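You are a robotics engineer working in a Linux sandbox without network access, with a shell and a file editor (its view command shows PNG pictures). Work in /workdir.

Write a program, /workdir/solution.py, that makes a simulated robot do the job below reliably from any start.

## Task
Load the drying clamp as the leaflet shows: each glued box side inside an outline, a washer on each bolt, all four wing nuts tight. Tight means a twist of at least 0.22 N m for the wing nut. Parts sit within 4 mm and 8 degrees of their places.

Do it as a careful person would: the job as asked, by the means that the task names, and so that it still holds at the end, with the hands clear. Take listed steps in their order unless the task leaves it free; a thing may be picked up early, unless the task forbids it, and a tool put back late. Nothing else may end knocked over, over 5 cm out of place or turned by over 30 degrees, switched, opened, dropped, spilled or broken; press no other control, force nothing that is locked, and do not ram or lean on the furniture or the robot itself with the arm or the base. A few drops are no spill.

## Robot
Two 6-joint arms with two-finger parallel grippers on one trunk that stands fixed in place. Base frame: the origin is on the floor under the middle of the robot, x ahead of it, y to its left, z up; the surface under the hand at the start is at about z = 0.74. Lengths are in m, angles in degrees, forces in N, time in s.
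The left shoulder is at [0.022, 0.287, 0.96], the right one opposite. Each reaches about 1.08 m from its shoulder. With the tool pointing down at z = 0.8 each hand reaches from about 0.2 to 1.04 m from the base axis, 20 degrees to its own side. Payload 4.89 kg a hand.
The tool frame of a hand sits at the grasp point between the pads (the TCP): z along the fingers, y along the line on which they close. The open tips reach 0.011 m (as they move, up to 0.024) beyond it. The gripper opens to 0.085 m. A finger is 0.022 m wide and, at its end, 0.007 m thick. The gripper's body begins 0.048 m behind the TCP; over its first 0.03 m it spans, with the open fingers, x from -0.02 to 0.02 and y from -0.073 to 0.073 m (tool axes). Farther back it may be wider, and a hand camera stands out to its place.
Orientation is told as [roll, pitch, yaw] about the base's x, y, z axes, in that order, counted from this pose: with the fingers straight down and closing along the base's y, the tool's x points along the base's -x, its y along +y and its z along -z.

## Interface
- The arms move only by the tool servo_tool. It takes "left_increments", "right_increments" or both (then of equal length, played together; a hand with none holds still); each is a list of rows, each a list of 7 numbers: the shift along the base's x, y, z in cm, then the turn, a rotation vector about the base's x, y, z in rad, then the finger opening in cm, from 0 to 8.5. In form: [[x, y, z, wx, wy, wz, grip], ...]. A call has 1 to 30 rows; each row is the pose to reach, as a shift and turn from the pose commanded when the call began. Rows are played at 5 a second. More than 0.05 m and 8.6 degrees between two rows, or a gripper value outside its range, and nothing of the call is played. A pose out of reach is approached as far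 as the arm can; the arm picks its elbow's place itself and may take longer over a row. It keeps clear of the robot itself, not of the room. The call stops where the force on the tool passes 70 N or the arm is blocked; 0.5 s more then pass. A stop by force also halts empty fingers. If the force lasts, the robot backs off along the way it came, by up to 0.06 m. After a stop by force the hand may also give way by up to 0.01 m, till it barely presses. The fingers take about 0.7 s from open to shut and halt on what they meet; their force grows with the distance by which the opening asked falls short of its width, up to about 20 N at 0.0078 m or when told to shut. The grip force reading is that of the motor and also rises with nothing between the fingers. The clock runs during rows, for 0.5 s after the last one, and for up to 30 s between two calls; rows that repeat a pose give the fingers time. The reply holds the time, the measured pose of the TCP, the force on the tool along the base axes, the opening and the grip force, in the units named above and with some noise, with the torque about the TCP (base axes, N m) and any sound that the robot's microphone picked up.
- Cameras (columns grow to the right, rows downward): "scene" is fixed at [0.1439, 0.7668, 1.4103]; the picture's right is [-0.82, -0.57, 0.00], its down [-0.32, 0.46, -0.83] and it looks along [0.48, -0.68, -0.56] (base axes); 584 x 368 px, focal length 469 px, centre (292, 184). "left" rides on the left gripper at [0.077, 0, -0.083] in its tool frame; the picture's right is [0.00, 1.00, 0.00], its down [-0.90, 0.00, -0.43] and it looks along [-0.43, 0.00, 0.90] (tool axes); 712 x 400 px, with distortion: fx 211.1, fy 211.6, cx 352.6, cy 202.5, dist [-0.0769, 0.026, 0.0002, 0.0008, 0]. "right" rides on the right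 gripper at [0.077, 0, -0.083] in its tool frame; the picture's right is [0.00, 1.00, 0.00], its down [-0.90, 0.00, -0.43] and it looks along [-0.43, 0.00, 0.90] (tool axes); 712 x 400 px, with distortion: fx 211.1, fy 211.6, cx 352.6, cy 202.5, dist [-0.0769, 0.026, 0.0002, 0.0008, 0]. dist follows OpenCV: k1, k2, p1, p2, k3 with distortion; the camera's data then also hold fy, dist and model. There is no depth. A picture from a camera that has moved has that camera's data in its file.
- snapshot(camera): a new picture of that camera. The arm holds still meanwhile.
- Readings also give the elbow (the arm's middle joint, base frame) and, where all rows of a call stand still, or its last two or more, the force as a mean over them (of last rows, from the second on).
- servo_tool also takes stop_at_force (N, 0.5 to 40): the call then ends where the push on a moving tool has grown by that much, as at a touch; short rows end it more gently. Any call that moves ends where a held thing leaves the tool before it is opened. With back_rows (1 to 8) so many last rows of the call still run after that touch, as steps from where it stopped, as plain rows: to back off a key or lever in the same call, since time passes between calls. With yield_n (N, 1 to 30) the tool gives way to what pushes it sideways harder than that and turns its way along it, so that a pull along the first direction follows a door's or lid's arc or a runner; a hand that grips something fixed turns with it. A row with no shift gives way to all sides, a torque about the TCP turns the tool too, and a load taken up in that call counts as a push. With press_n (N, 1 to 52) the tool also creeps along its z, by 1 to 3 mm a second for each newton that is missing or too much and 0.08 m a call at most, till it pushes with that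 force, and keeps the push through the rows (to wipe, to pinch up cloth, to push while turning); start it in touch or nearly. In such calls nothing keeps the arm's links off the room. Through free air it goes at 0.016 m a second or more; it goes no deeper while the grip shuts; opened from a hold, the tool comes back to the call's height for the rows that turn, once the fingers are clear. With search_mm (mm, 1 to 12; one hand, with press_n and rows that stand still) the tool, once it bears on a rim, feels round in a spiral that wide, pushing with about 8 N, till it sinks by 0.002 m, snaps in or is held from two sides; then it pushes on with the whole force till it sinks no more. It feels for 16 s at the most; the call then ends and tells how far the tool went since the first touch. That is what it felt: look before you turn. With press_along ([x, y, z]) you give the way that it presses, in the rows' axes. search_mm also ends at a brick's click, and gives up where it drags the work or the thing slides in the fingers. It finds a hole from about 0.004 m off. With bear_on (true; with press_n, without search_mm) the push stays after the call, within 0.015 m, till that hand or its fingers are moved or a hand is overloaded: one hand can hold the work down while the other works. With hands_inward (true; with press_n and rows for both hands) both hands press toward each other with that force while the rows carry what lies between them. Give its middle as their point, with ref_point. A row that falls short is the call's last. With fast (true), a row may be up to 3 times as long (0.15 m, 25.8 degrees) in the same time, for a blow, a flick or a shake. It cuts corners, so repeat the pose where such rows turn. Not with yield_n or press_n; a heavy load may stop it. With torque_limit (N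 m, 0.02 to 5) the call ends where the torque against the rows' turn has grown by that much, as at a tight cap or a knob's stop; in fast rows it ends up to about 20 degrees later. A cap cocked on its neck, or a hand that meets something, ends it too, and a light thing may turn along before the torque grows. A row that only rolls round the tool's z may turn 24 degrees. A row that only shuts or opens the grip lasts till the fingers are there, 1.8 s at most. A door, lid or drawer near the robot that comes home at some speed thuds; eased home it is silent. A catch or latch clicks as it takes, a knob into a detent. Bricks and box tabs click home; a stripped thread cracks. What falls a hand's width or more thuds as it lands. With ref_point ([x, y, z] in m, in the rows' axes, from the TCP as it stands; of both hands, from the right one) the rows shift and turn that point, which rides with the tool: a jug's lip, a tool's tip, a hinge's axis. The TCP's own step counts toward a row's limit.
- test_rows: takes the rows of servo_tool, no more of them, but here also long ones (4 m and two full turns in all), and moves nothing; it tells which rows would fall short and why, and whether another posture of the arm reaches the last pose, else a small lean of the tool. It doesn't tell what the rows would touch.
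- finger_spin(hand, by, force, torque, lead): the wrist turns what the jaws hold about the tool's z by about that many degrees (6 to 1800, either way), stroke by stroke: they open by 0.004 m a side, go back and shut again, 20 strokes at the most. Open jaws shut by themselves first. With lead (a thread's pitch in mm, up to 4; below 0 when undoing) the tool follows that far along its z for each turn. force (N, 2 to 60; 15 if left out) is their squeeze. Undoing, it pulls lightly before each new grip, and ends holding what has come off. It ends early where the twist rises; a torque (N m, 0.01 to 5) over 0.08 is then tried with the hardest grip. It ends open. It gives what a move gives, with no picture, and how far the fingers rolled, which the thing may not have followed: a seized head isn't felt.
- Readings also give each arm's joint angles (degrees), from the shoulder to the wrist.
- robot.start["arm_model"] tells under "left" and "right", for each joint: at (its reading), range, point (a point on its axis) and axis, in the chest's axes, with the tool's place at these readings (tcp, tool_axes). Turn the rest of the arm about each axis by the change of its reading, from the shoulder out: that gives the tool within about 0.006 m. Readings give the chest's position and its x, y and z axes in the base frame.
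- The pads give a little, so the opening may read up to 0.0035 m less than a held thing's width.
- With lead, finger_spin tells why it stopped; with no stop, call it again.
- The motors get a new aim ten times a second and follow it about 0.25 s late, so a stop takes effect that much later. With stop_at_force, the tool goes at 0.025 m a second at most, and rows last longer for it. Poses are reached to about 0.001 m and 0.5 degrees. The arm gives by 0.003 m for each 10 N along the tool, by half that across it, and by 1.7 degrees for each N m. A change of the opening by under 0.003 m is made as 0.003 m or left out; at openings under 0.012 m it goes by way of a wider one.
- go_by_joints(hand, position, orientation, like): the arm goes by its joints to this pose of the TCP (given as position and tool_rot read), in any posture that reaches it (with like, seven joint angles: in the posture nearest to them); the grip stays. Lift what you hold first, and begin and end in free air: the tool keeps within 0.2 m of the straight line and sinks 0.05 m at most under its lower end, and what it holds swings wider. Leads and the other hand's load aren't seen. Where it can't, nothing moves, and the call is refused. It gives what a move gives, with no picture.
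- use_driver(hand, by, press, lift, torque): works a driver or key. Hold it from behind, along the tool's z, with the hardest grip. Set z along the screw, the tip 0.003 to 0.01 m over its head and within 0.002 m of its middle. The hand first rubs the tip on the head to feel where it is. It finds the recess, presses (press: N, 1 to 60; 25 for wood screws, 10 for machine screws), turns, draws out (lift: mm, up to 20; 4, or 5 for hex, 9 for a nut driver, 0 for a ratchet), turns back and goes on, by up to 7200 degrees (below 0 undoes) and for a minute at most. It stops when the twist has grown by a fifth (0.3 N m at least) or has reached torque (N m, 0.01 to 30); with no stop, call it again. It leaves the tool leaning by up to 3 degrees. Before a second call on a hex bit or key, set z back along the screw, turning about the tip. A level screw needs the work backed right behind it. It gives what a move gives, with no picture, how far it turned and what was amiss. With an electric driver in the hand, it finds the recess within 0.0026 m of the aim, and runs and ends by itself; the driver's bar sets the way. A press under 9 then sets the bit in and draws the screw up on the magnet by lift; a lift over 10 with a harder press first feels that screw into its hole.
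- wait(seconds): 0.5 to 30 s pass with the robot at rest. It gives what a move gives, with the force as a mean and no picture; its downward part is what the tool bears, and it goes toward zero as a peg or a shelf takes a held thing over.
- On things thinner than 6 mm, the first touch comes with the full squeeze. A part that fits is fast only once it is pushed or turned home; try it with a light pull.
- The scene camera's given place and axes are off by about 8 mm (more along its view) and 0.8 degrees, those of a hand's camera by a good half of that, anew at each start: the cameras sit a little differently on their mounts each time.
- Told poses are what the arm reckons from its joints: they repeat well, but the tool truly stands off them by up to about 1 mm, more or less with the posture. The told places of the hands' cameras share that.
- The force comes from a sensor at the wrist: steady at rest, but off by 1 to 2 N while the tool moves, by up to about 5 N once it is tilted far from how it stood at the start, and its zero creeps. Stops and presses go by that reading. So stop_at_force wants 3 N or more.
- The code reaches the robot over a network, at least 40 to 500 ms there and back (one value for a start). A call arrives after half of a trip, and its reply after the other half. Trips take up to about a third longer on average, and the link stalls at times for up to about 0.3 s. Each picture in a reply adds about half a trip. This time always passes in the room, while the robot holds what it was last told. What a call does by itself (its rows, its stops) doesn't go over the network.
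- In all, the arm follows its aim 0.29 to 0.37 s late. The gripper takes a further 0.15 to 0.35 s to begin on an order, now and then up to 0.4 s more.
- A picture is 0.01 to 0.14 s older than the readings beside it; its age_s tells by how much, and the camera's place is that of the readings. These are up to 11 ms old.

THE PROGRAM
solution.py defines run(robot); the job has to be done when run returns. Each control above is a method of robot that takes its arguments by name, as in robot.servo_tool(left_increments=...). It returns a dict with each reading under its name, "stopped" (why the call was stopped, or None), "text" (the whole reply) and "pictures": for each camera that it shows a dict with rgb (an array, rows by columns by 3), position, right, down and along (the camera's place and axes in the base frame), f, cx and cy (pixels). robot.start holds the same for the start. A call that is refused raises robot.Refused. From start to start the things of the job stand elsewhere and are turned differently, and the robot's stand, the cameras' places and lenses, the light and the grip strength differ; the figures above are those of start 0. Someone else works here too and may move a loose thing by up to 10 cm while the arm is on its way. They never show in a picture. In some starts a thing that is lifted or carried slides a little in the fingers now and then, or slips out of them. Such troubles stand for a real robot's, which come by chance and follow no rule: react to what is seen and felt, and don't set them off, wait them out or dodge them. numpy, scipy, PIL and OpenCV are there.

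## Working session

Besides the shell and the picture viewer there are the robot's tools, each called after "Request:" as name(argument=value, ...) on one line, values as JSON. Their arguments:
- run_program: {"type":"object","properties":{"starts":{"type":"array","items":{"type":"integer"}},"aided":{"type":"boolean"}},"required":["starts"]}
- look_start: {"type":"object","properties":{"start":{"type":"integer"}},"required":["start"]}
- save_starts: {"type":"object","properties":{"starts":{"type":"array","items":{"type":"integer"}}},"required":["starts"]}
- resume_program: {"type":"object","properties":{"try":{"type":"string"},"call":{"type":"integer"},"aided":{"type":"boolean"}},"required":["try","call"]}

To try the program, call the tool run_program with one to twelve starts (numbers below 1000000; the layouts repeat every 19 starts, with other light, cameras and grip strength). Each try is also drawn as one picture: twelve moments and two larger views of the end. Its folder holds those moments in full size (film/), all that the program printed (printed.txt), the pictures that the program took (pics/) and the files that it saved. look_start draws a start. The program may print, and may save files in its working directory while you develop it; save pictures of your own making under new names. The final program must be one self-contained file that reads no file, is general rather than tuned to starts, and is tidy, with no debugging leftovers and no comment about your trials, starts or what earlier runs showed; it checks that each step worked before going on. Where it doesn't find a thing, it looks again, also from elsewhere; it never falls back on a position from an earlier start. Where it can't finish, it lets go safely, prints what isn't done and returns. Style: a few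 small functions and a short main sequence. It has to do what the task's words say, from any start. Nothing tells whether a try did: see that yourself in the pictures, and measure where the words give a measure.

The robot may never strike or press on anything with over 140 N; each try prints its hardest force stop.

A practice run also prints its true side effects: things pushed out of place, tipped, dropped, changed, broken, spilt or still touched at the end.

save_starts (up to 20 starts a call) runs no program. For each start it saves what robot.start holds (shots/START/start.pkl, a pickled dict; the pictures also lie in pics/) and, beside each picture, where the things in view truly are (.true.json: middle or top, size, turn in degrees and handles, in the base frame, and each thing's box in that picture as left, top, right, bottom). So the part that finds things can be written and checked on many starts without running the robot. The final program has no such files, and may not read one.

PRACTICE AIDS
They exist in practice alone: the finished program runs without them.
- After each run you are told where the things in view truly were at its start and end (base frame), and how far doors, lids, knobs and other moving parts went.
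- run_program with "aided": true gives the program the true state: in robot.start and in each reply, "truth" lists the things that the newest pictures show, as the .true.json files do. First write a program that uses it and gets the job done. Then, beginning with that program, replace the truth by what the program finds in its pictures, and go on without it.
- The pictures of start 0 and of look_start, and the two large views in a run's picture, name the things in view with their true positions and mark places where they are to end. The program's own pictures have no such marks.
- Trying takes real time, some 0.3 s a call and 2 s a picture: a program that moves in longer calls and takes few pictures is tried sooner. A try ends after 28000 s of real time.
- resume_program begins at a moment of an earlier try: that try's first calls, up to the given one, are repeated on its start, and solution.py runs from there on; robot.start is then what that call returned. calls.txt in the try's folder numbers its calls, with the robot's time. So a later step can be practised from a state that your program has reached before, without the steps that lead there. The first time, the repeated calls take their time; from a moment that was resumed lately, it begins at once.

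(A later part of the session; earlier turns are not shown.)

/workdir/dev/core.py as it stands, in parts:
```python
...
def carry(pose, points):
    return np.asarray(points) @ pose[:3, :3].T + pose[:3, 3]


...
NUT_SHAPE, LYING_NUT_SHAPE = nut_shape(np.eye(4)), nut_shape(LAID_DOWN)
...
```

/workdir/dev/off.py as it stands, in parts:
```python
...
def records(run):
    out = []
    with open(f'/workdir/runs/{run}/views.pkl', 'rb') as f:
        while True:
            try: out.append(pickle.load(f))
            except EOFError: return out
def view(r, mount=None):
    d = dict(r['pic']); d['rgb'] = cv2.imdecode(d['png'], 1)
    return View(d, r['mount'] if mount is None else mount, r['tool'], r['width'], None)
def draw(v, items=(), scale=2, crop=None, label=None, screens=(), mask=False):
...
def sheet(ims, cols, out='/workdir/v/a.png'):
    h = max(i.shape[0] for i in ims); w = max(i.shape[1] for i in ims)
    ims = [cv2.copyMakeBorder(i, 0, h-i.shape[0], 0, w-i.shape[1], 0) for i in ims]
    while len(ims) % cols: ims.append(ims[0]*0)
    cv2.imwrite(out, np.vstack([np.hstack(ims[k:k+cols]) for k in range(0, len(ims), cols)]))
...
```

```bash
cd /workdir/dev; cat p8_handle.py
```

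```text
# ---------------------------------------------------------------- picking up and putting down

FINGER_ROOM = 0.004  # beside a part, as the open fingers come down
IN_HAND = np.array([0.0004, 0.002, 0.0012, 0.05, 0.015, 0.015])  # how far a held part may be off, in its own axes
SPIRAL = [0.0005 * np.sqrt(k) * np.array([np.cos(2.4 * k), np.sin(2.4 * k)]) for k in range(14)]


def clearance(tool, opening, obstacles):
    """How much room the gripper has at a pose, beyond the margin that each obstacle asks for."""
    gripper = gripper_shape(round(1000 * opening))
    points = carry(tool, gripper.points)
    room = points[:, 2].min() - TABLE - 0.0005
    for part in obstacles:
        shape, to_part = part.kind.shape, np.linalg.inv(part.pose)
        if distance(part.pose, tool) < 0.15 + abs(shape.points).max() + 0.2 * np.sin(slant(tool)):
            gap = min(shape.gap(carry(to_part, points)).min(),
                      gripper.gap(carry(np.linalg.inv(to_part @ tool), shape.points)).min())
            room = min(room, gap - (0.001 if part.kind is BOARD else 0.002))
    return room


def grips(part):
    """Ways to hold a part, the handiest first: their cost, the tool's pose in the part's frame, and a lean to it."""
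    kind, ways = part.kind, []
    yaws = (90, -90, 75, -75, 105, -105) if kind is WASHER else (90, -90)
    rolls = (0,) if kind is WASHER else (0, 3, -3, 6, -6)
    for yaw, along, pitch, roll, lift in product(yaws, kind.shifts, kind.pitches, rolls, (0, 1.5, 3)):
        tips = shift(0, along / 1000, kind.tips + lift / 1000) @ turn(z=yaw * DEG) @ turn(y=pitch * DEG) @ DOWN
        back = shift(z=-tip_reach(kind.width))
        cost = abs(along) / 2 + abs(pitch) / 2 + 2 * abs(roll) + 3 * lift + abs(abs(yaw) - 90) / 2
        cost += 8 * (kind is LYING_NUT and (yaw < 0 or pitch > 5))  # held so, it can't be stood up in one go
        ways.append((cost, tips @ back, np.linalg.inv(back) @ turn(x=roll * DEG) @ back))
    return sorted(ways, key=lambda way: way[0])


def reachable(arm, tool, rise):
    return arm.reaches(tool) and arm.reaches(shift(z=rise) @ tool)


def choose_place(job, arm, held, places):
    """Of places in the base's frame, the one to which the arm can bring a part held so with least turn, or None."""
    tools = [(arm.clamp @ place, arm.clamp @ place @ np.linalg.inv(held.pose)) for place in places]
    for place, tool in sorted(tools, key=lambda entry: abs(arm.posture(entry[1]).roll)):
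        over_bolts = arm.clamp[2, 3] + BOLT_LENGTH + 0.010 - place[2, 3]
        if reachable(arm, tool, over_bolts) and clearance(tool, held.kind.width + 0.008, job.obstacles(arm)) > -0.001:
            return place
    return None


def plan_grasp(job, arm, part, fits):
    """The cheapest grip with room round it whose hold fits what is to come: its cost, the grip and its lean."""
    others, best = [other for other in job.obstacles(arm) if other is not part], None
    opening = part.kind.width + 2 * FINGER_ROOM
    for cost, grip, lean in grips(part):
        tool = part.pose @ grip @ lean
        if best and cost >= best[0]:
            break
        if reachable(arm, tool, 0.03):
            room = min(clearance(tool, opening, others),
                       part.kind.shape.gap(carry(grip @ lean, gripper_shape(round(1000 * opening)).points)).min() - 0.001)
            cost += 10000 * max(0, -room) + abs(arm.posture(tool).roll)
            if room > -0.003 and (not best or cost < best[0]) and fits(Part(part.kind, np.linalg.inv(grip))):
                best = cost, grip, lean
    return best


def fetch(job, kinds, fits, arm=None):
    """Picks up the surest and handiest part of these kinds whose hold fits; returns the arm, or None."""
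    plans = []
    for part in job.loose:
        hand = arm or job.nearer_arm(part.middle())
        plan = part.kind in kinds and plan_grasp(job, hand, part, lambda held: fits(hand, held))
        if plan:
            doubt = 400 * max(0, part.kind.support + 0.1 - part.support)
            misses = sum(distance(part.pose, miss) < 0.02 for miss in job.misses)
            plans.append((plan[0] + doubt + 30 * misses, hand, part, *plan[1:]))
    if not plans:
        return None
    _, hand, part, grip, lean = min(plans, key=lambda plan: plan[0])
    note('plan', hand.side, part.kind.name, part.pose[:3, 3], [round(float(p[0]), 1) for p in plans], round(slant(grip) / DEG))
    job.misses.append(part.pose)
    pick(job, hand, part, grip, lean)
    job.misses.pop()
    return hand


def confirm(part, views):
    """Brings a part's pose up to date from close pictures."""
    fit = fit_shape(part.kind.shape, part.pose, views, part.kind.spread() / len(views))
    note('confirm', part.kind.name, fit.support, fit.latest, fit.in_view, six(departure(part.pose, fit.pose)), fit.pose[2, 3])
    if min(fit.support, fit.latest + 0.05) < part.kind.support - 0.05 or not looks_right(Part(part.kind, fit.pose), views):
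        raise Mishap(f"a {part.kind.name} is not where it was")
    part.pose = fit.pose
    if slant(fit.pose) < 2.5 * DEG:
        part.pose = level(*fit.pose[:3, 3], heading(fit.pose))


def pick(job, arm, part, grip, lean):
    kind = part.kind
    job.take_turn(arm).opening = 0.085
    job.loose.remove(part)
    views = [arm.look_at(part.middle(), heading(part.pose @ grip @ DOWN), TRANSIT)]
    confirm(part, views)
    arm.opening = kind.width + 2 * FINGER_ROOM
    arm.travel(part.pose @ grip @ lean)
    if arm.feel(shift(z=0.03) @ part.pose @ grip @ lean, 6):
        raise Mishap(f"something is in the way over a {kind.name}")
    arm.play([arm.aim] * 2)
    confirm(part, views + [arm.look()])
    tool = part.pose @ grip @ lean
    arm.settle(shift(z=0.02) @ tool)
    if arm.feel(tool, step=0.003):
        arm.move(shift(z=0.001) @ arm.aim, hold=1)
    short = arm.pose[2, 3] - tool[2, 3]
    if short > 0.0045:
        raise Mishap(f"the fingers met something beside a {kind.name}")
    arm.grip(max(0.0, kind.width - 0.012))
    note('picked', kind.name, 'short', short * 1e3, 'width', arm.width * 1e3, arm.force)
    if abs(arm.width - kind.width + 0.001) > 0.0035:
        raise Mishap(f"the fingers missed a {kind.name}")
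    arm.held, arm.taken_at = Part(kind, np.linalg.inv(shift(z=short) @ grip)), arm.aim
    arm.rise()


def measure_hold(arm):
    """Looks how the part lies in the fingers, in which it may have slid; returns the picture."""
    view, kind, expected = arm.look(), arm.held.kind, arm.pose @ arm.held.pose
    view.screens = []
    starts = [(0, IN_HAND), (0.003, IN_HAND), (0.006, IN_HAND), (0.002, IN_HAND * [1, 3, 3, 4, 2, 2])]
    fits = [fit_shape(kind.shape, shift(z=-sag) @ expected, [view], spread) for sag, spread in starts]
    fit = max(fits, key=lambda fit: fit.support + 0.03 * (fit is fits[0]))
    note('hold', kind.name, [round(float(f.support), 2) for f in fits], fit.in_view, six(departure(expected, fit.pose)), arm.width * 1e3)
    if fit.support < kind.support - 0.1:
        raise Mishap(f"the {kind.name} is not seen in the fingers")
    arm.held = Part(kind, np.linalg.inv(arm.pose) @ fit.pose)
    view.screens = [(kind.shape, fit.pose)]
    return view


def let_go(arm, room=0.008):
    arm.held = None
    arm.grip(min(0.085, max(arm.opening, arm.width + room)))
    arm.rise()


def set_down(arm, tool):
    """Lowers the held part until it rests, about where the tool has this pose."""
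    arm.travel(tool)
    if not arm.feel(shift(z=0.008) @ tool, 6):
        arm.feel(shift(z=-0.005) @ tool, step=0.002)


def tool_for(arm, place, z, aside=(0, 0)):
    """The tool's pose that holds the part over a place, at a height."""
    return shift(*aside, z - place[2, 3]) @ place @ np.linalg.inv(arm.held.pose)


def hover(job, arm, places):
    """Holds the part just over the bolts above one of its places (in the base's frame); returns that place."""
    for _ in range(4):
        place = choose_place(job, arm, arm.held, places)
        if place is None:
            raise Mishap(f"the {arm.held.kind.name} can't be brought to its place as it is held")
        over = tool_for(arm, place, arm.clamp[2, 3] + BOLT_LENGTH + 0.010)
        if distance(arm.pose, over) > 0.01:
            arm.travel(over)
        arm.settle(over)
        if not clamp_has_moved(job, arm, measure_hold(arm)):
            if choose_place(job, arm, arm.held, [np.linalg.inv(arm.clamp) @ place]) is not None:
                return place
        else:
            relocate_clamp(job, arm)
    raise Mishap("the clamp doesn't stay put")


def slip_over_bolts(arm, place):
    """Feels the part's holes over the bolts' tips."""
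    tips = arm.clamp[2, 3] + BOLT_LENGTH
    for aside in SPIRAL:
        arm.settle(tool_for(arm, place, tips + 0.003, aside))
        if not arm.feel(tool_for(arm, place, tips - 0.007, aside), step=0.002):
            note('over', aside * 1e3, arm.force)
            return aside
        note('rim', aside * 1e3, ((arm.pose @ arm.held.pose)[2, 3] - tips) * 1e3, arm.force, arm.torque)
    raise Mishap(f"the {arm.held.kind.name} doesn't go over the bolts")


def put(job, arm, places):
    """Sets the held part down at one of its places and looks that it lies there."""
    kind = arm.held.kind
    place = hover(job, arm, places)
    arm.settle(tool_for(arm, place, arm.clamp[2, 3] + BOLT_LENGTH + 0.003))
    aside = (0, 0) if kind is SIDE else slip_over_bolts(arm, place)
    if not arm.feel(tool_for(arm, place, place[2, 3] + 0.006, aside), 7):
        arm.feel(tool_for(arm, place, place[2, 3] - 0.004, aside), step=0.002)
    short = (arm.pose @ arm.held.pose)[2, 3] - place[2, 3]
    note('put', kind.name, short * 1e3, arm.force, arm.torque)
    if short > 0.004 - min(0, kind.tips):
        raise Mishap(f"the {kind.name} doesn't go down to its place")
    let_go(arm)
    arm.opening = 0.085
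    fit = fit_shape(kind.shape, place, [arm.look_at(place[:3, 3], heading(arm.pose @ DOWN), TRANSIT)], kind.spread() / 2)
    off = departure(place, fit.pose)
    note('lies', kind.name, fit.support, fit.in_view, six(off))
    if fit.support < 0.35 or np.hypot(*off[:2]) > 0.003 or abs(off[5]) > 5 * DEG:
        raise Mishap(f"the {kind.name} doesn't lie at its place")
    job.stack.append(Part(kind, np.linalg.inv(arm.clamp) @ place @ nudge(off * [1, 1, 0, 0, 0, 1])))
```

```bash
cd /workdir; for s in 19 24; do echo "=== $s"; sed -n '/stack 15/,$p' runs/015_start$s/printed.txt | grep -v -E "found|confirm|clamp |stroke False" | cut -c1-190 | head -120; done
```

```text
=== 19
--- saved at call 655 stack 15
#100 plan left wing nut [0.644, 0.125, 0.74] [34.0] 0
#102 picked wing nut short 0.559 width 4.0 [-1.1, -0.2, 4.3]
Mishap: the fingers missed a wing nut.
#114 plan left wing nut [0.643, 0.128, 0.74] [68.8] 0
#116 picked wing nut short 2.445 width 4.0 [-1.0, -0.5, 4.3]
Mishap: the fingers missed a wing nut.
#128 plan left wing nut [0.643, 0.129, 0.74] [85.2] 0
#130 picked wing nut short 1.221 width 15.1 [0.0, -1.0, -0.9]
#131 hold wing nut [0.4, 0.41, 0.39, 0.44] 0.879 [1.1, 2.6, 0.9, 0.9, 2.6, 0.7] 15.1
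#131 on bolt 0.905 [-0.4, -1.3, -1.0] [0.15, -0.02, -0.01]
#131 turned 0.592 -91.859 [1.2, 0.3, 4.2] [0.06, -0.03, -0.02]
#131 on bolt 1.226 [0.0, -1.2, -1.5] [0.13, 0.02, 0.0]
#131 turned 0.867 -92.051 [-0.9, -0.3, 3.7] [0.08, -0.03, -0.02]
#131 on bolt 1.214 [0.2, -1.2, -1.0] [0.13, 0.02, -0.01]
#131 turned 0.785 -91.631 [0.8, 0.3, 4.0] [0.05, -0.06, 0.0]
#131 on bolt 0.934 [-1.0, -1.4, -0.6] [0.17, -0.11, -0.03]
#131 turned 0.673 -91.524 [-0.5, 0.8, 3.6] [0.17, 0.07, -0.04]
#131 on bolt 1.034 [0.0, -1.0, -1.1] [0.13, 0.05, -0.01]
#131 turned 0.473 -92.154 [1.4, -1.2, 3.3] [0.18, -0.01, -0.01]
#131 on bolt 0.321 [-0.6, -1.5, -1.6] [0.19, -0.07, -0.03]
#131 turned -0.322 -92.002 [0.8, -1.4, 2.1] [0.11, 0.03, -0.03]
#131 on bolt -0.267 [0.2, -0.9, -0.8] [0.09, 0.05, -0.02]
#131 turned -0.52 -91.652 [1.0, -0.4, 4.9] [0.22, 0.05, -0.02]
#131 on bolt -0.378 [-0.4, -0.8, -0.9] [0.07, -0.03, -0.02]
#131 turned -0.722 -91.962 [2.0, 0.5, 4.3] [0.13, -0.08, -0.01]
Mishap: the wing nut doesn't catch its thread.
#143 plan left wing nut [0.644, 0.13, 0.74] [72.9] 0
#145 picked wing nut short -0.446 width 15.1 [0.3, -1.6, -1.4]
   [call 886 stopped: stopped in row 8 (left hand): the held thing left the tool; the commanded pose is now the measured one]
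Mishap: the left arm was stopped: stopped in row 8 (left hand): the held thing left the tool; the commanded pose is now the measured one.
Traceback (most recent call last):
  File "solution.py", line 1267, in run
    rest(job)
    ~~~~^^^^^
  File "solution.py", line 1278, in rest
    attempt(job, start_nut, seat)
    ~~~~~~~^^^^^^^^^^^^^^^^^^^^^^
  File "solution.py", line 1252, in attempt
    return step(job, *arguments)
  File "solution.py", line 1147, in start_nut
    if fetch(job, [NUT], lambda arm, held: slant(held.pose) < DEG and choose_place(job, arm, held, places) is not None, arm):
       ~~~~~^^^^^^^^^^^^^^^^^^^^^^^^^^^^^^^^^^^^^^^^^^^^^^^^^^^^^^^^^^^^^^^^^^^^^^^^^^^^^^^^^^^^^^^^^^^^^^^^^^^^^^^^^^^^^^^^
  File "solution.py", line 934, in fetch
    pick(job, hand, part, grip, lean)
    ~~~~^^^^^^^^^^^^^^^^^^^^^^^^^^^^^
  File "solution.py", line 974, in pick
    arm.rise()
    ~~~~~~~~^^
  File "solution.py", line 185, in rise
    self.move(shift(z=straight[0]) @ self.aim, 0.016)
    ~~~~~~~~~^^^^^^^^^^^^^^^^^^^^^^^^^^^^^^^^^^^^^^^^
  File "solution.py", line 171, in move
    raise Mishap(f"the {self.side} arm was stopped: {stopped}")
<run_path>.Mishap: the left arm was stopped: stopped in row 8 (left hand): the held thing left the tool; the commanded pose is now the measured one
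=== 24
--- saved at call 640 stack 15
#85 plan left wing nut [0.562, 0.164, 0.745] [0.2] 0
#87 picked wing nut short 0.459 width 15.2 [0.2, -0.5, 0.9]
#88 hold wing nut [0.4, 0.37, 0.34, 0.4] 0.788 [0.3, 0.3, 0.3, 1.1, 0.4, 0.2] 15.2
#88 on bolt -1.869 [-0.1, -0.2, 0.8] [0.0, 0.06, 0.04]
#88 turned -3.071 -90.011 [-3.7, 1.0, 3.2] [-0.03, 0.07, 0.03]
#88 holds -3.071 [-1.2, 0.2, -0.5] [-0.01, 0.05, -0.01]
#90 nut [0.26, 0.31, 0.5, 0.49, 0.5, 0.49, 0.25] [-0.2, 0.2, 0.4, -0.0, 0.0, -0.0] 81.381
   [call 756 stopped: stopped in row 8 (left hand): the torque grew by the amount asked; the commanded pose is now the measured one]
#90 stroke True 179 15.2 75.132 [-0.5, 0.1, 0.4] [0.01, 0.02, -0.09] 0.01
--- saved at call 758 stack 16
#90 plan left wing nut [0.583, 0.206, 0.746] [0.1, 21.1, 0.2] 0
#92 picked wing nut short 0.326 width 38.7 [0.8, -0.1, 1.0]
#93 hold wing nut [0.6, 0.54, 0.37, 0.64] 0.92 [-0.3, -3.1, 2.0, -14.5, 0.0, -0.2] 38.7
#93 stood 0.872 66.0 9.519 [1.7, 4.9, 3.6]
#95 stands True [0.425, 0.19, 0.74] [0.423, 0.19, 0.749] 0.505
#95 plan left wing nut [0.425, 0.19, 0.74] [5.9] 0
#97 picked wing nut short 0.442 width 15.2 [0.4, 0.1, 0.4]
#98 hold wing nut [0.38, 0.35, 0.3, 0.39] 0.823 [0.1, 1.5, 1.1, 0.3, 0.3, 0.5] 15.2
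#98 on bolt -1.48 [0.5, -0.2, 0.7] [0.0, 0.08, 0.04]
#98 turned -2.468 -90.72 [-0.1, -4.7, 4.0] [0.0, 0.12, 0.03]
#98 holds -2.468 [1.0, -3.0, 0.1] [-0.03, 0.04, 0.01]
#100 nut [0.37, 0.36, 0.53, 0.53, 0.53, 0.34, 0.3] [0.0, 0.6, -1.8, -0.1, 0.1, -1.8] 79.733
   [call 875 stopped: stopped in row 8 (left hand): the torque grew by the amount asked; the commanded pose is now the measured one]
#100 stroke True 155 15.2 75.985 [-0.1, -0.1, 0.5] [0.03, 0.13, -0.08] -0.01
--- saved at call 877 stack 17
#100 plan left wing nut [0.531, 0.218, 0.744] [21.1, 0.2] 0
#102 picked wing nut short -0.548 width 38.7 [0.5, -0.3, 0.7]
#103 hold wing nut [0.68, 0.67, 0.63, 0.69] 0.934 [-0.2, -1.6, 1.1, -4.2, 0.3, 0.1] 38.7
#103 stood 1.207 70.0 15.861 [-2.5, 7.0, 17.4]
#105 stands True [0.466, 0.191, 0.74] [0.463, 0.19, 0.749] 0.466
#105 plan left wing nut [0.466, 0.191, 0.74] [21.4] 0
#107 picked wing nut short 0.055 width 15.2 [0.1, 0.0, 0.4]
#108 hold wing nut [0.36, 0.33, 0.24, 0.35] 0.797 [0.6, -0.0, 1.2, 0.8, 1.0, -0.1] 15.2
#108 on bolt -1.356 [-0.2, -0.3, 1.3] [0.02, -0.03, -0.01]
#108 turned -4.676 -90.503 [-3.5, -2.4, 3.8] [0.03, 0.05, 0.04]
#108 holds -4.676 [0.2, -3.7, 0.7] [0.03, 0.02, 0.04]
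#110 nut [0.27, 0.31, 0.49, 0.49, 0.49, 0.49, 0.25] [0.4, 0.1, 1.4, -0.0, 0.1, -0.3] 80.742
   [call 1032 stopped: stopped in row 4 (left hand): the torque grew by the amount asked; the commanded pose is now the measured one]
#110 stroke True 65 15.2 74.492 [-0.8, -0.5, 0.6] [-0.01, -0.1, -0.08] 0.0
--- saved at call 1034 stack 18
#110 plan left wing nut [0.641, 0.123, 0.738] [21.1] 5
#112 picked wing nut short 0.556 width 38.7 [0.5, 1.4, 1.5]
#113 hold wing nut [0.59, 0.59, 0.54, 0.6] 0.969 [-1.0, 0.1, 0.7, 1.8, -0.1, -0.6] 38.7
#113 stood 1.551 6.0 89.385 [0.3, 0.2, 1.7]
#115 stands False [0.464, 0.187, 0.74] [0.463, 0.19, 0.747] 0.674
#115 plan left wing nut [0.464, 0.187, 0.74] [1.6] 0
#117 picked wing nut short -0.39 width 38.7 [-0.2, -0.1, 0.1]
#118 hold wing nut [0.54, 0.53, 0.48, 0.54] 0.949 [0.5, -0.6, 0.7, -3.7, 0.1, 0.1] 38.7
#118 stood 0.162 70.0 16.473 [1.4, 4.6, 3.4]
#120 stands True [0.465, 0.193, 0.74] [0.463, 0.19, 0.749] 0.498
#120 plan left wing nut [0.465, 0.193, 0.74] [9.0] 0
#122 picked wing nut short 0.421 width 15.2 [-0.4, 0.1, 0.0]
#123 hold wing nut [0.31, 0.3, 0.27, 0.35] 0.788 [0.3, 3.0, 2.7, 2.0, 0.7, 0.0] 15.2
Mishap: the wing nut can't be brought to its place as it is held.
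#135 plan left wing nut [0.465, 0.193, 0.74] [0.0] 0
#137 picked wing nut short -0.478 width 15.2 [0.2, -1.0, 0.4]
#138 hold wing nut [0.28, 0.26, 0.24, 0.31] 0.823 [0.2, 1.5, 0.5, -0.1, 0.3, 0.1] 15.2
Mishap: the wing nut is not seen in the fingers.
#150 plan left wing nut [0.464, 0.193, 0.74] [0.0] 0
#152 picked wing nut short 0.184 width 15.2 [0.0, -0.4, 0.4]
#153 hold wing nut [0.31, 0.27, 0.27, 0.3] 0.792 [0.3, 1.5, 0.2, -0.2, -0.0, -0.2] 15.2
Mishap: the wing nut is not seen in the fingers.
#165 plan left wing nut [0.464, 0.193, 0.739] [0.1] 0
#167 picked wing nut short -0.264 width 15.2 [0.3, -0.1, 0.2]
   [call 1259 stopped: stopped in row 5 (left hand): the held thing left the tool; the commanded pose is now the measured one]
Mishap: the left arm was stopped: stopped in row 5 (left hand): the held thing left the tool; the commanded pose is now the measured one.
Traceback (most recent call last):
  File "solution.py", line 1267, in run
    rest(job)
    ~~~~^^^^^
  File "solution.py", line 1278, in rest
    attempt(job, start_nut, seat)
    ~~~~~~~^^^^^^^^^^^^^^^^^^^^^^
  File "solution.py", line 1252, in attempt
    return step(job, *arguments)
  File "solution.py", line 1147, in start_nut
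    if fetch(job, [NUT], lambda arm, held: slant(held.pose) < DEG and choose_place(job, arm, held, places) is not None, arm):
       ~~~~~^^^^^^^^^^^^^^^^^^^^^^^^^^^^^^^^^^^^^^^^^^^^^^^^^^^^^^^^^^^^^^^^^^^^^^^^^^^^^^^^^^^^^^^^^^^^^^^^^^^^^^^^^^^^^^^^
  File "solution.py", line 934, in fetch
    pick(job, hand, part, grip, lean)
    ~~~~^^^^^^^^^^^^^^^^^^^^^^^^^^^^^
  File "solution.py", line 974, in pick
    arm.rise()
    ~~~~~~~~^^
  File "solution.py", line 185, in rise
    self.move(shift(z=straight[0]) @ self.aim, 0.016)
    ~~~~~~~~~^^^^^^^^^^^^^^^^^^^^^^^^^^^^^^^^^^^^^^^^
  File "solution.py", line 171, in move
    raise Mishap(f"the {self.side} arm was stopped: {stopped}")
<run_path>.Mishap: the left arm was stopped: stopped in row 5 (left hand): the held thing left the tool; the commanded pose is now the measured one
```

```bash
cd /workdir; for s in 18 27; do echo "=== $s"; sed -n '/stack 15/,/Traceback/p' runs/015_start$s/printed.txt | grep -v -E "found|confirm|clamp |stroke False" | cut -c1-150 | head -120; done
```

```text
=== 18
--- saved at call 691 stack 15
#99 plan left wing nut [0.823, 0.222, 0.745] [0.0, 0.1] 0
#101 picked wing nut short 0.057 width 15.2 [0.4, 0.3, 0.9]
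#102 hold wing nut [0.4, 0.39, 0.36, 0.42] 0.831 [0.5, 0.3, 0.1, 0.6, 0.1, 0.1] 15.2
#102 on bolt 0.292 [-0.3, 0.1, 0.7] [-0.01, -0.05, 0.02]
#102 turned -1.711 -89.961 [-4.0, -4.1, 2.7] [-0.01, -0.08, 0.04]
#102 holds -1.712 [-0.7, -4.4, 0.5] [0.07, -0.06, 0.04]
#104 nut [0.29, 0.3, 0.43, 0.45, 0.45, 0.21, 0.2] [-2.0, -1.3, 0.6, 0.1, -0.0, 1.1] 82.846
   [call 826 stopped: stopped in row 8 (left hand): the torque grew by the amount asked; the commanded pose is now the measured one]
#104 stroke True 147 15.2 75.963 [1.7, 0.8, 0.5] [-0.01, 0.03, -0.08] 0.0
--- saved at call 828 stack 16
#104 plan right wing nut [0.748, 0.169, 0.746] [0.6] 0
#106 picked wing nut short 0.297 width 15.2 [0.1, 0.0, 0.9]
#107 hold wing nut [0.64, 0.64, 0.6, 0.64] 0.823 [-0.1, 0.7, 0.2, 0.2, -0.1, -0.7] 15.2
#113 hold wing nut [0.65, 0.65, 0.63, 0.65] 0.816 [0.1, 0.5, 0.1, 0.2, 0.2, -0.2] 15.2
#113 on bolt 6.203 [-2.5, -2.5, 3.6] [-0.03, -0.02, 0.05]
   [call 878 stopped: stopped in row 25 (right hand): the held thing left the tool; the commanded pose is now the measured one]
#113 turned 14.114 -70.98 [-0.2, 0.1, 2.4] [0.02, 0.0, 0.02]
Mishap: the wing nut slipped out of the fingers.
#130 plan left wing nut [0.828, 0.179, 0.746] [1.1, 2.9, 28.3] 0
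#132 picked wing nut short 0.328 width 38.6 [0.0, 0.0, 1.3]
#133 hold wing nut [0.66, 0.63, 0.51, 0.68] 0.941 [0.1, -2.0, 1.7, -7.2, 0.0, -0.4] 38.6
#133 stood 2.122 70.0 12.704 [0.3, -1.4, 1.1]
#135 stands True [0.561, 0.167, 0.741] [0.561, 0.164, 0.75] 0.57
#135 plan right wing nut [0.561, 0.167, 0.741] [1.0] 0
#137 picked wing nut short 0.257 width 15.2 [-0.4, -0.2, 0.7]
#138 hold wing nut [0.61, 0.52, 0.42, 0.63] 0.792 [-0.4, 0.9, 2.2, -1.4, -0.6, -0.1] 15.2
#139 hold wing nut [0.52, 0.44, 0.44, 0.63] 0.843 [0.8, 0.5, 3.1, -15.1, 2.0, -0.1] 15.2
Mishap: the wing nut can't be brought to its place as it is held.
#156 plan right wing nut [0.562, 0.17, 0.745] [1.0] 0
#158 picked wing nut short -0.149 width 15.2 [-0.2, -0.2, 0.8]
#159 hold wing nut [0.62, 0.63, 0.43, 0.63] 0.792 [-0.4, 0.5, 0.5, -0.0, -0.4, 0.3] 15.2
   [call 1045 stopped: stopped in row 2 (right hand): the force on the tool passed its limit at 75 N (the readings are from after the stop); the comma
#159 on bolt 15.333 [-1.0, -0.5, 5.4] [-0.02, 0.03, 0.03]
#159 turned 13.004 -90.513 [0.1, 0.0, 3.5] [0.06, -0.02, 0.07]
   [call 1055 stopped: stopped in row 2 (right hand): the force on the tool passed its limit at 74 N (the readings are from after the stop); the comma
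#159 on bolt 15.038 [-1.9, -1.3, 6.5] [0.09, 0.02, 0.05]
#159 turned 13.102 -90.562 [0.5, -2.8, 3.7] [0.0, -0.07, 0.07]
   [call 1064 stopped: stopped in row 2 (right hand): the force on the tool passed its limit at 75 N (the readings are from after the stop); the comma
#159 on bolt 15.117 [1.7, 0.5, 3.7] [0.02, -0.06, 0.06]
#159 turned 13.898 -90.622 [0.1, 2.6, 4.6] [0.09, -0.03, 0.07]
   [call 1073 stopped: stopped in row 2 (right hand): the force on the tool passed its limit at 75 N (the readings are from after the stop); the comma
#159 on bolt 15.339 [-0.4, -1.5, 6.0] [0.06, 0.04, 0.04]
#159 turned 15.102 -90.474 [-2.1, -2.1, 3.2] [0.1, 0.1, 0.06]
   [call 1082 stopped: stopped in row 2 (right hand): the force on the tool passed its limit at 73 N (the readings are from after the stop); the comma
#159 on bolt 15.115 [-1.4, -1.0, 5.3] [0.04, 0.02, 0.03]
#159 turned 13.795 -90.665 [-1.3, 1.1, 3.5] [0.02, -0.01, 0.02]
   [call 1091 stopped: stopped in row 2 (right hand): the force on the tool passed its limit at 72 N (the readings are from after the stop); the comma
#159 on bolt 15.22 [-1.1, 0.6, 5.6] [-0.02, 0.07, 0.03]
#159 turned 12.797 -90.392 [-3.2, -1.4, 2.2] [0.01, 0.11, 0.08]
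   [call 1100 stopped: stopped in row 2 (right hand): the force on the tool passed its limit at 74 N (the readings are from after the stop); the comma
#159 on bolt 15.129 [-0.1, -0.6, 3.9] [-0.04, 0.0, 0.04]
#159 turned 13.101 -90.602 [-0.1, -1.8, 3.8] [0.02, 0.04, 0.07]
   [call 1109 stopped: stopped in row 2 (right hand): the force on the tool passed its limit at 71 N (the readings are from after the stop); the comma
#159 on bolt 15.241 [-0.1, -0.5, 4.2] [-0.03, 0.04, 0.01]
#159 turned 15.104 -90.123 [-1.3, -2.5, 3.9] [0.04, 0.15, 0.07]
Mishap: the wing nut doesn't catch its thread.
#176 plan right wing nut [0.563, 0.167, 0.741] [1.0] 0
#178 picked wing nut short -0.373 width 15.2 [0.4, -0.1, 1.1]
#179 hold wing nut [0.64, 0.61, 0.56, 0.65] 0.792 [-0.1, 1.2, 0.9, -0.5, 0.0, 0.4] 15.2
   [call 1183 stopped: stopped in row 2 (right hand): the force on the tool passed its limit at 77 N (the readings are from after the stop); the comma
#180 hold wing nut [0.56, 0.54, 0.5, 0.56] 0.823 [0.3, 0.2, 0.8, 1.0, 0.5, -0.2] 15.2
#181 hold wing nut [0.65, 0.62, 0.59, 0.63] 0.792 [-0.6, 0.4, 0.2, -0.6, -0.6, 0.1] 15.2
Mishap: the wing nut can't be brought to its place as it is held.
Traceback (most recent call last):
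=== 27
--- saved at call 867 stack 15
#147 plan left wing nut [0.683, 0.169, 0.746] [10.8, 2.1, 1.7, 3.0] 0
#149 picked wing nut short -0.504 width 38.9 [-0.5, -0.1, 0.4]
#150 hold wing nut [0.69, 0.68, 0.61, 0.71] 0.949 [0.3, -1.8, 1.4, -4.9, -0.1, 0.4] 38.9
#150 stood 1.528 70.0 15.202 [0.7, 2.0, 1.2]
#152 stands True [0.568, 0.203, 0.74] [0.568, 0.201, 0.75] 0.509
#152 plan left wing nut [0.568, 0.203, 0.74] [4.4] 0
#154 picked wing nut short 0.047 width 15.2 [-1.2, -0.2, -0.8]
#155 hold wing nut [0.36, 0.35, 0.29, 0.42] 0.792 [0.1, 1.4, 1.5, 0.7, -0.6, -3.0] 15.2
#155 on bolt 0.857 [-0.8, 0.0, 0.7] [-0.02, -0.15, 0.03]
#155 turned -1.391 -86.796 [0.7, 4.1, 2.8] [0.13, -0.39, 0.08]
#155 holds -1.391 [1.4, 1.3, -0.6] [-0.03, -0.24, 0.06]
#157 nut [0.26, 0.31, 0.47, 0.47, 0.47, 0.46, 0.25] [-1.1, 1.8, -0.8, -0.0, 0.0, 3.1] 81.804
   [call 1049 stopped: stopped in row 3 (left hand): the torque grew by the amount asked; the commanded pose is now the measured one]
#157 stroke True 40 15.2 74.928 [-0.7, -0.6, -0.2] [0.1, -0.03, -0.03] 0.01
--- saved at call 1051 stack 16
#157 plan left wing nut [0.677, 0.234, 0.746] [10.8, 2.1, 3.0] 0
#159 picked wing nut short -0.268 width 38.9 [-0.8, 0.0, 0.5]
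#160 hold wing nut [0.77, 0.76, 0.66, 0.79] 0.962 [0.2, -1.9, 1.9, -4.3, -0.7, 0.3] 38.9
#160 stood 2.162 70.0 15.472 [0.4, 1.8, 0.6]
#162 stands True [0.567, 0.203, 0.741] [0.568, 0.201, 0.75] 0.515
#162 plan right wing nut [0.567, 0.203, 0.741] [3.2] 0
#164 picked wing nut short -0.105 width 15.2 [0.4, 0.7, 0.6]
#165 hold wing nut [0.56, 0.5, 0.43, 0.57] 0.792 [0.4, 1.5, 1.3, 0.9, 0.6, 0.5] 15.2
#165 on bolt -1.745 [0.8, 1.1, 0.3] [-0.18, 0.04, 0.01]
#165 turned -2.848 -90.746 [4.3, -0.1, 3.5] [-0.09, -0.01, 0.03]
#165 on bolt -0.635 [3.4, 1.0, -11.3] [-0.12, 0.06, -0.03]
#165 turned -1.654 -91.162 [3.6, 1.5, 5.9] [-0.15, 0.08, 0.04]
#165 on bolt 2.25 [0.2, 0.6, 0.8] [-0.14, 0.05, -0.01]
#165 turned -1.15 -90.447 [2.6, -2.8, 3.7] [-0.26, -0.01, 0.04]
#165 holds -1.15 [2.0, -1.6, -0.1] [-0.15, 0.0, 0.02]
#167 nut [0.32, 0.35, 0.62, 0.62, 0.62, 0.38, 0.38] [-1.1, -1.2, -1.6, 0.1, 0.1, -0.6] 81.296
   [call 1212 stopped: stopped in row 3 (right hand): the torque grew by the amount asked; the commanded pose is now the measured one]
#167 stroke True 31 15.2 75.039 [-1.3, 0.3, 0.5] [-0.21, -0.07, -0.07] 0.01
--- saved at call 1214 stack 17
#167 plan left wing nut [0.749, 0.205, 0.746] [10.8, 3.0] 0
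#169 picked wing nut short 0.336 width 38.9 [-1.2, 0.1, 0.7]
#170 hold wing nut [0.78, 0.77, 0.73, 0.78] 0.926 [-0.5, -2.2, 1.0, -7.4, -0.1, -0.2] 38.9
#170 stood 2.789 70.0 12.583 [-0.9, 0.6, 3.8]
#172 stands True [0.568, 0.202, 0.741] [0.568, 0.201, 0.75] 0.498
#172 plan left wing nut [0.568, 0.202, 0.741] [8.9] 0
#174 picked wing nut short 0.329 width 15.2 [0.0, 0.6, 0.0]
#175 hold wing nut [0.38, 0.36, 0.33, 0.4] 0.792 [-0.2, 1.4, 0.7, 1.0, 0.0, 0.1] 15.2
#181 hold wing nut [0.43, 0.41, 0.31, 0.44] 0.82 [-0.1, 0.5, 0.7, 0.3, -0.2, 0.2] 15.2
#181 on bolt 3.824 [-0.8, 0.4, 1.4] [-0.07, -0.17, 0.04]
#181 turned 3.891 -90.536 [-1.2, 0.1, 5.1] [0.05, -0.18, 0.05]
Mishap: the wing nut slipped out of the fingers.
#193 plan left wing nut [0.639, 0.12, 0.738] [10.8] 5
#195 picked wing nut short 0.8 width 38.9 [-0.6, -0.2, 0.4]
#196 hold wing nut [0.61, 0.61, 0.59, 0.61] 0.969 [0.8, -0.3, 0.4, -0.1, -0.3, 0.3] 38.9
#196 stood 0.519 6.0 89.28 [-1.0, 0.4, 0.6]
#198 stands False [0.566, 0.196, 0.741] [0.568, 0.199, 0.748] 0.729
#198 plan left wing nut [0.566, 0.196, 0.741] [1.6] 0
#200 picked wing nut short -0.032 width 38.9 [-0.6, 0.1, 0.0]
#201 hold wing nut [0.66, 0.59, 0.5, 0.69] 0.941 [-1.1, -3.5, 2.8, -7.9, -2.3, -1.3] 38.9
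#201 stood 2.951 62.0 20.303 [0.0, 1.4, 1.2]
#203 stands True [0.57, 0.201, 0.741] [0.568, 0.199, 0.75] 0.502
#203 plan left wing nut [0.57, 0.201, 0.741] [7.3] 0
#205 picked wing nut short 0.215 width 15.2 [-1.3, 0.4, 0.1]
#206 hold wing nut [0.33, 0.32, 0.23, 0.37] 0.79 [-0.1, -0.2, 2.1, -17.7, 0.4, -0.4] 15.2
Mishap: the wing nut can't be brought to its place as it is held.
#218 plan left wing nut [0.572, 0.201, 0.741] [0.0] 0
#220 picked wing nut short 0.18 width 15.2 [-1.0, -0.3, 0.4]
#221 hold wing nut [0.45, 0.43, 0.3, 0.45] 0.809 [0.1, 0.8, 0.8, -1.7, -0.0, 0.2] 15.2
#221 on bolt 3.799 [-3.1, 3.6, 3.6] [-0.05, -0.02, -0.01]
#221 turned 3.77 -90.614 [-8.7, 7.8, 2.4] [0.0, -0.03, 0.06]
#221 on bolt 4.413 [-2.6, 3.7, 1.6] [-0.02, -0.18, 0.04]
#221 turned 4.08 -90.119 [-10.4, 7.0, 3.5] [0.1, -0.01, 0.07]
#221 on bolt 4.313 [-0.9, 1.1, 1.8] [0.01, -0.1, 0.03]
#221 turned 4.174 -90.565 [-10.2, 2.0, 3.3] [-0.05, 0.02, 0.06]
#221 on bolt 4.317 [-0.3, 1.3, 1.7] [-0.03, -0.06, 0.03]
#221 turned 3.572 -90.582 [-9.2, 5.5, 1.9] [-0.06, -0.12, 0.04]
#221 on bolt 4.022 [0.3, 1.3, 2.7] [-0.14, -0.14, 0.01]
#221 turned 3.481 -90.62 [-6.4, 1.6, 2.4] [-0.06, -0.05, 0.08]
#221 on bolt 4.419 [-1.1, 0.9, 1.7] [-0.07, -0.22, 0.01]
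#221 turned 3.677 -90.403 [-9.6, 2.0, 2.0] [-0.13, 0.09, 0.07]
#221 on bolt 4.219 [0.5, 0.0, 2.0] [-0.15, -0.2, 0.03]
#221 turned 3.078 -90.439 [-4.2, -2.0, 1.8] [-0.01, 0.02, 0.07]
#221 on bolt 4.214 [-0.4, 0.1, 0.7] [0.0, -0.11, 0.05]
#221 turned 3.176 -90.437 [-6.3, 4.8, 3.8] [0.11, 0.04, 0.06]
Mishap: the wing nut doesn't catch its thread.
#238 plan left wing nut [0.571, 0.2, 0.741] [0.0] 0
#240 picked wing nut short -0.238 width 15.2 [-0.9, 0.1, -0.1]
#241 hold wing nut [0.42, 0.39, 0.35, 0.34] 0.792 [0.1, 1.4, 0.2, 0.7, 0.5, -0.2] 15.2
   [call 1586 stopped: stopped in row 2 (left hand): the force on the tool passed its limit at 71 N (the readings are from after the stop); the comman
#241 on bolt 14.721 [-4.6, 0.8, 6.0] [-0.07, -0.15, 0.05]
#241 turned 10.122 -90.059 [1.4, -1.1, 1.9] [-0.14, -0.09, 0.07]
   [call 1596 stopped: stopped in row 2 (left hand): the force on the tool passed its limit at 70 N (the readings are from after the stop); the comman
#241 on bolt 14.919 [-2.5, -0.4, 3.5] [-0.02, -0.06, 0.03]
#241 turned 14.421 -90.12 [0.7, 1.0, 3.5] [-0.02, -0.19, 0.05]
   [call 1605 stopped: stopped in row 2 (left hand): the force on the tool passed its limit at 72 N (the readings are from after the stop); the comman
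#241 on bolt 14.927 [-2.4, 1.3, 4.5] [-0.12, -0.08, 0.02]
#241 turned 14.221 -90.104 [-0.5, 2.4, 3.0] [-0.01, -0.22, 0.09]
   [call 1614 stopped: stopped in row 2 (left hand): the force on the tool passed its limit at 72 N (the readings are from after the stop); the comman
#241 on bolt 14.825 [-2.4, 0.9, 4.7] [-0.11, -0.08, 0.01]
#241 turned 14.414 -90.469 [1.0, 2.5, 4.0] [-0.1, -0.09, 0.04]
#241 on bolt 3.814 [3.5, 0.1, 1.1] [-0.03, -0.13, 0.01]
#241 turned 3.117 -89.107 [2.6, -1.5, 4.2] [0.03, -0.14, 0.07]
#241 on bolt 3.8 [-1.4, 1.8, 2.0] [0.04, -0.09, 0.02]
#241 turned 2.834 -89.536 [-2.0, 1.1, 4.7] [-0.06, -0.14, 0.06]
#241 on bolt 4.313 [0.3, -0.3, 1.6] [-0.06, -0.06, 0.04]
#241 turned 3.119 -89.846 [0.2, -1.5, 4.5] [-0.11, -0.19, 0.09]
#241 on bolt 3.902 [-0.4, 1.9, 0.6] [-0.04, -0.12, 0.02]
#241 turned 2.825 -89.366 [-1.7, 1.8, 4.5] [0.01, -0.14, 0.09]
Mishap: the wing nut doesn't catch its thread.
Traceback (most recent call last):
```

```bash
cd /workdir/dev; cat t4.py off.py | head -90; cat build.sh; cat ed.py
```

```text
from off import *
# usage: t4.py RUN i,j,k [scale] [cols]   (indices as in the notes: #n = record n-1)
run=sys.argv[1]; idx=[int(x)-1 for x in sys.argv[2].split(',')]
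recs=records(run)
ims=[draw(view(recs[i]),scale=float(sys.argv[3]) if len(sys.argv)>3 else 1,label=f"#{i+1} {recs[i]['side']} {recs[i]['tag']}") for i in idx]
sheet(ims,int(sys.argv[4]) if len(sys.argv)>4 else 2)
import pickle, sys, time, glob
sys.path.insert(0, '/workdir/dev')
from core import *
np.set_printoptions(suppress=True, linewidth=170)
def records(run):
    out = []
    with open(f'/workdir/runs/{run}/views.pkl', 'rb') as f:
        while True:
            try: out.append(pickle.load(f))
            except EOFError: return out
def view(r, mount=None):
    d = dict(r['pic']); d['rgb'] = cv2.imdecode(d['png'], 1)
    return View(d, r['mount'] if mount is None else mount, r['tool'], r['width'], None)
def draw(v, items=(), scale=2, crop=None, label=None, screens=(), mask=False):
    im = cv2.resize(v.rgb.astype(np.uint8)[:, :, ::-1], None, fx=scale, fy=scale, interpolation=cv2.INTER_CUBIC)
    if mask:
        for p in v.gripper.prisms[:-2]:
            uv = v.project(carry(v.tool, np.array(p.edges(.002))[:, :3]))
            for q in (uv + .5)*scale - .5:
                if abs(q).max() < 5000: cv2.circle(im, tuple(np.round(q).astype(int)), 0, (0, 255, 255), -1)
    for it in items:
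        shape, pose = it[:2]; col = it[2] if len(it) > 2 else (0, 0, 255)
        s = shape.seen_from(carry(np.linalg.inv(pose), v.camera[:3, 3]))
        P = carry(pose, s[:, :3]); P = P[v.shows(P)]
        for q in (v.project(P) + .5)*scale - .5: cv2.circle(im, tuple(np.round(q).astype(int)), 1 if scale > 2.5 else 0, col, -1)
    if crop is not None:
        if len(crop) == 2:
            c = v.project(np.array(crop[0], float)[None])[0]; h = crop[1]
            im = cv2.getRectSubPix(im, (int(2*h*scale), int(2*h*scale)), tuple((c*scale).round().clip(0, [im.shape[1]-1, im.shape[0]-1])))
        else: im = im[int(crop[1]*scale):int(crop[3]*scale), int(crop[0]*scale):int(crop[2]*scale)]
    im = np.ascontiguousarray(im)
    if label: cv2.putText(im, label, (3, 14), 0, .45, (0, 0, 255), 1)
    return im
def sheet(ims, cols, out='/workdir/v/a.png'):
    h = max(i.shape[0] for i in ims); w = max(i.shape[1] for i in ims)
    ims = [cv2.copyMakeBorder(i, 0, h-i.shape[0], 0, w-i.shape[1], 0) for i in ims]
    while len(ims) % cols: ims.append(ims[0]*0)
    cv2.imwrite(out, np.vstack([np.hstack(ims[k:k+cols]) for k in range(0, len(ims), cols)]))
def fmt(p):
    return '%.4f %.4f %.4f ' % tuple(p[:3, 3]) + 'r%.1f p%.1f y%.2f' % tuple(Rotation.from_matrix(p[:3, :3]).as_euler('xyz', degrees=True))
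def true_base(recs):
    b = [t for r in recs for t in r['truth'] if 'base' in t['name']][0]
    return level(*b['centre'][:2], .752, b['yaw']*DEG)
#!/bin/bash
# usage: build.sh [extra files appended]
cd /workdir/dev; cat p[0-9a]_*.py > core.py; cat core.py "$@" > ../solution.py; python3 -m py_compile ../solution.py
def sub(f, a, b, n=1):
    s=open('/workdir/dev/'+f).read(); assert s.count(a)>=1, (f,a); open('/workdir/dev/'+f,'w').write(s.replace(a,b) if n==0 else s.replace(a,b,n))
```

```bash
cd /workdir/dev; cat > t24.py <<'E'
from off import *
# usage: t24.py run:i run:i ...  crops around the fingers
ims=[]
for a in sys.argv[1:]:
    run,i=a.split(':'); r=records(run)[int(i)-1]; v=view(r)
    items=[]
    if r['held']: items.append((LYING_NUT_SHAPE if r['held'][1] else NUT_SHAPE, r['tool']@r['held'][2]))
    ims.append(draw(v,[],scale=4,crop=(carry(r['tool'],[0,0,0.028]),55),label=a))
sheet(ims,3)
E
python3 t24.py 015_start19:131 015_start24:88 015_start24:123 015_start18:113 015_start27:181 015_start27:221
```

```text
(no output)
```

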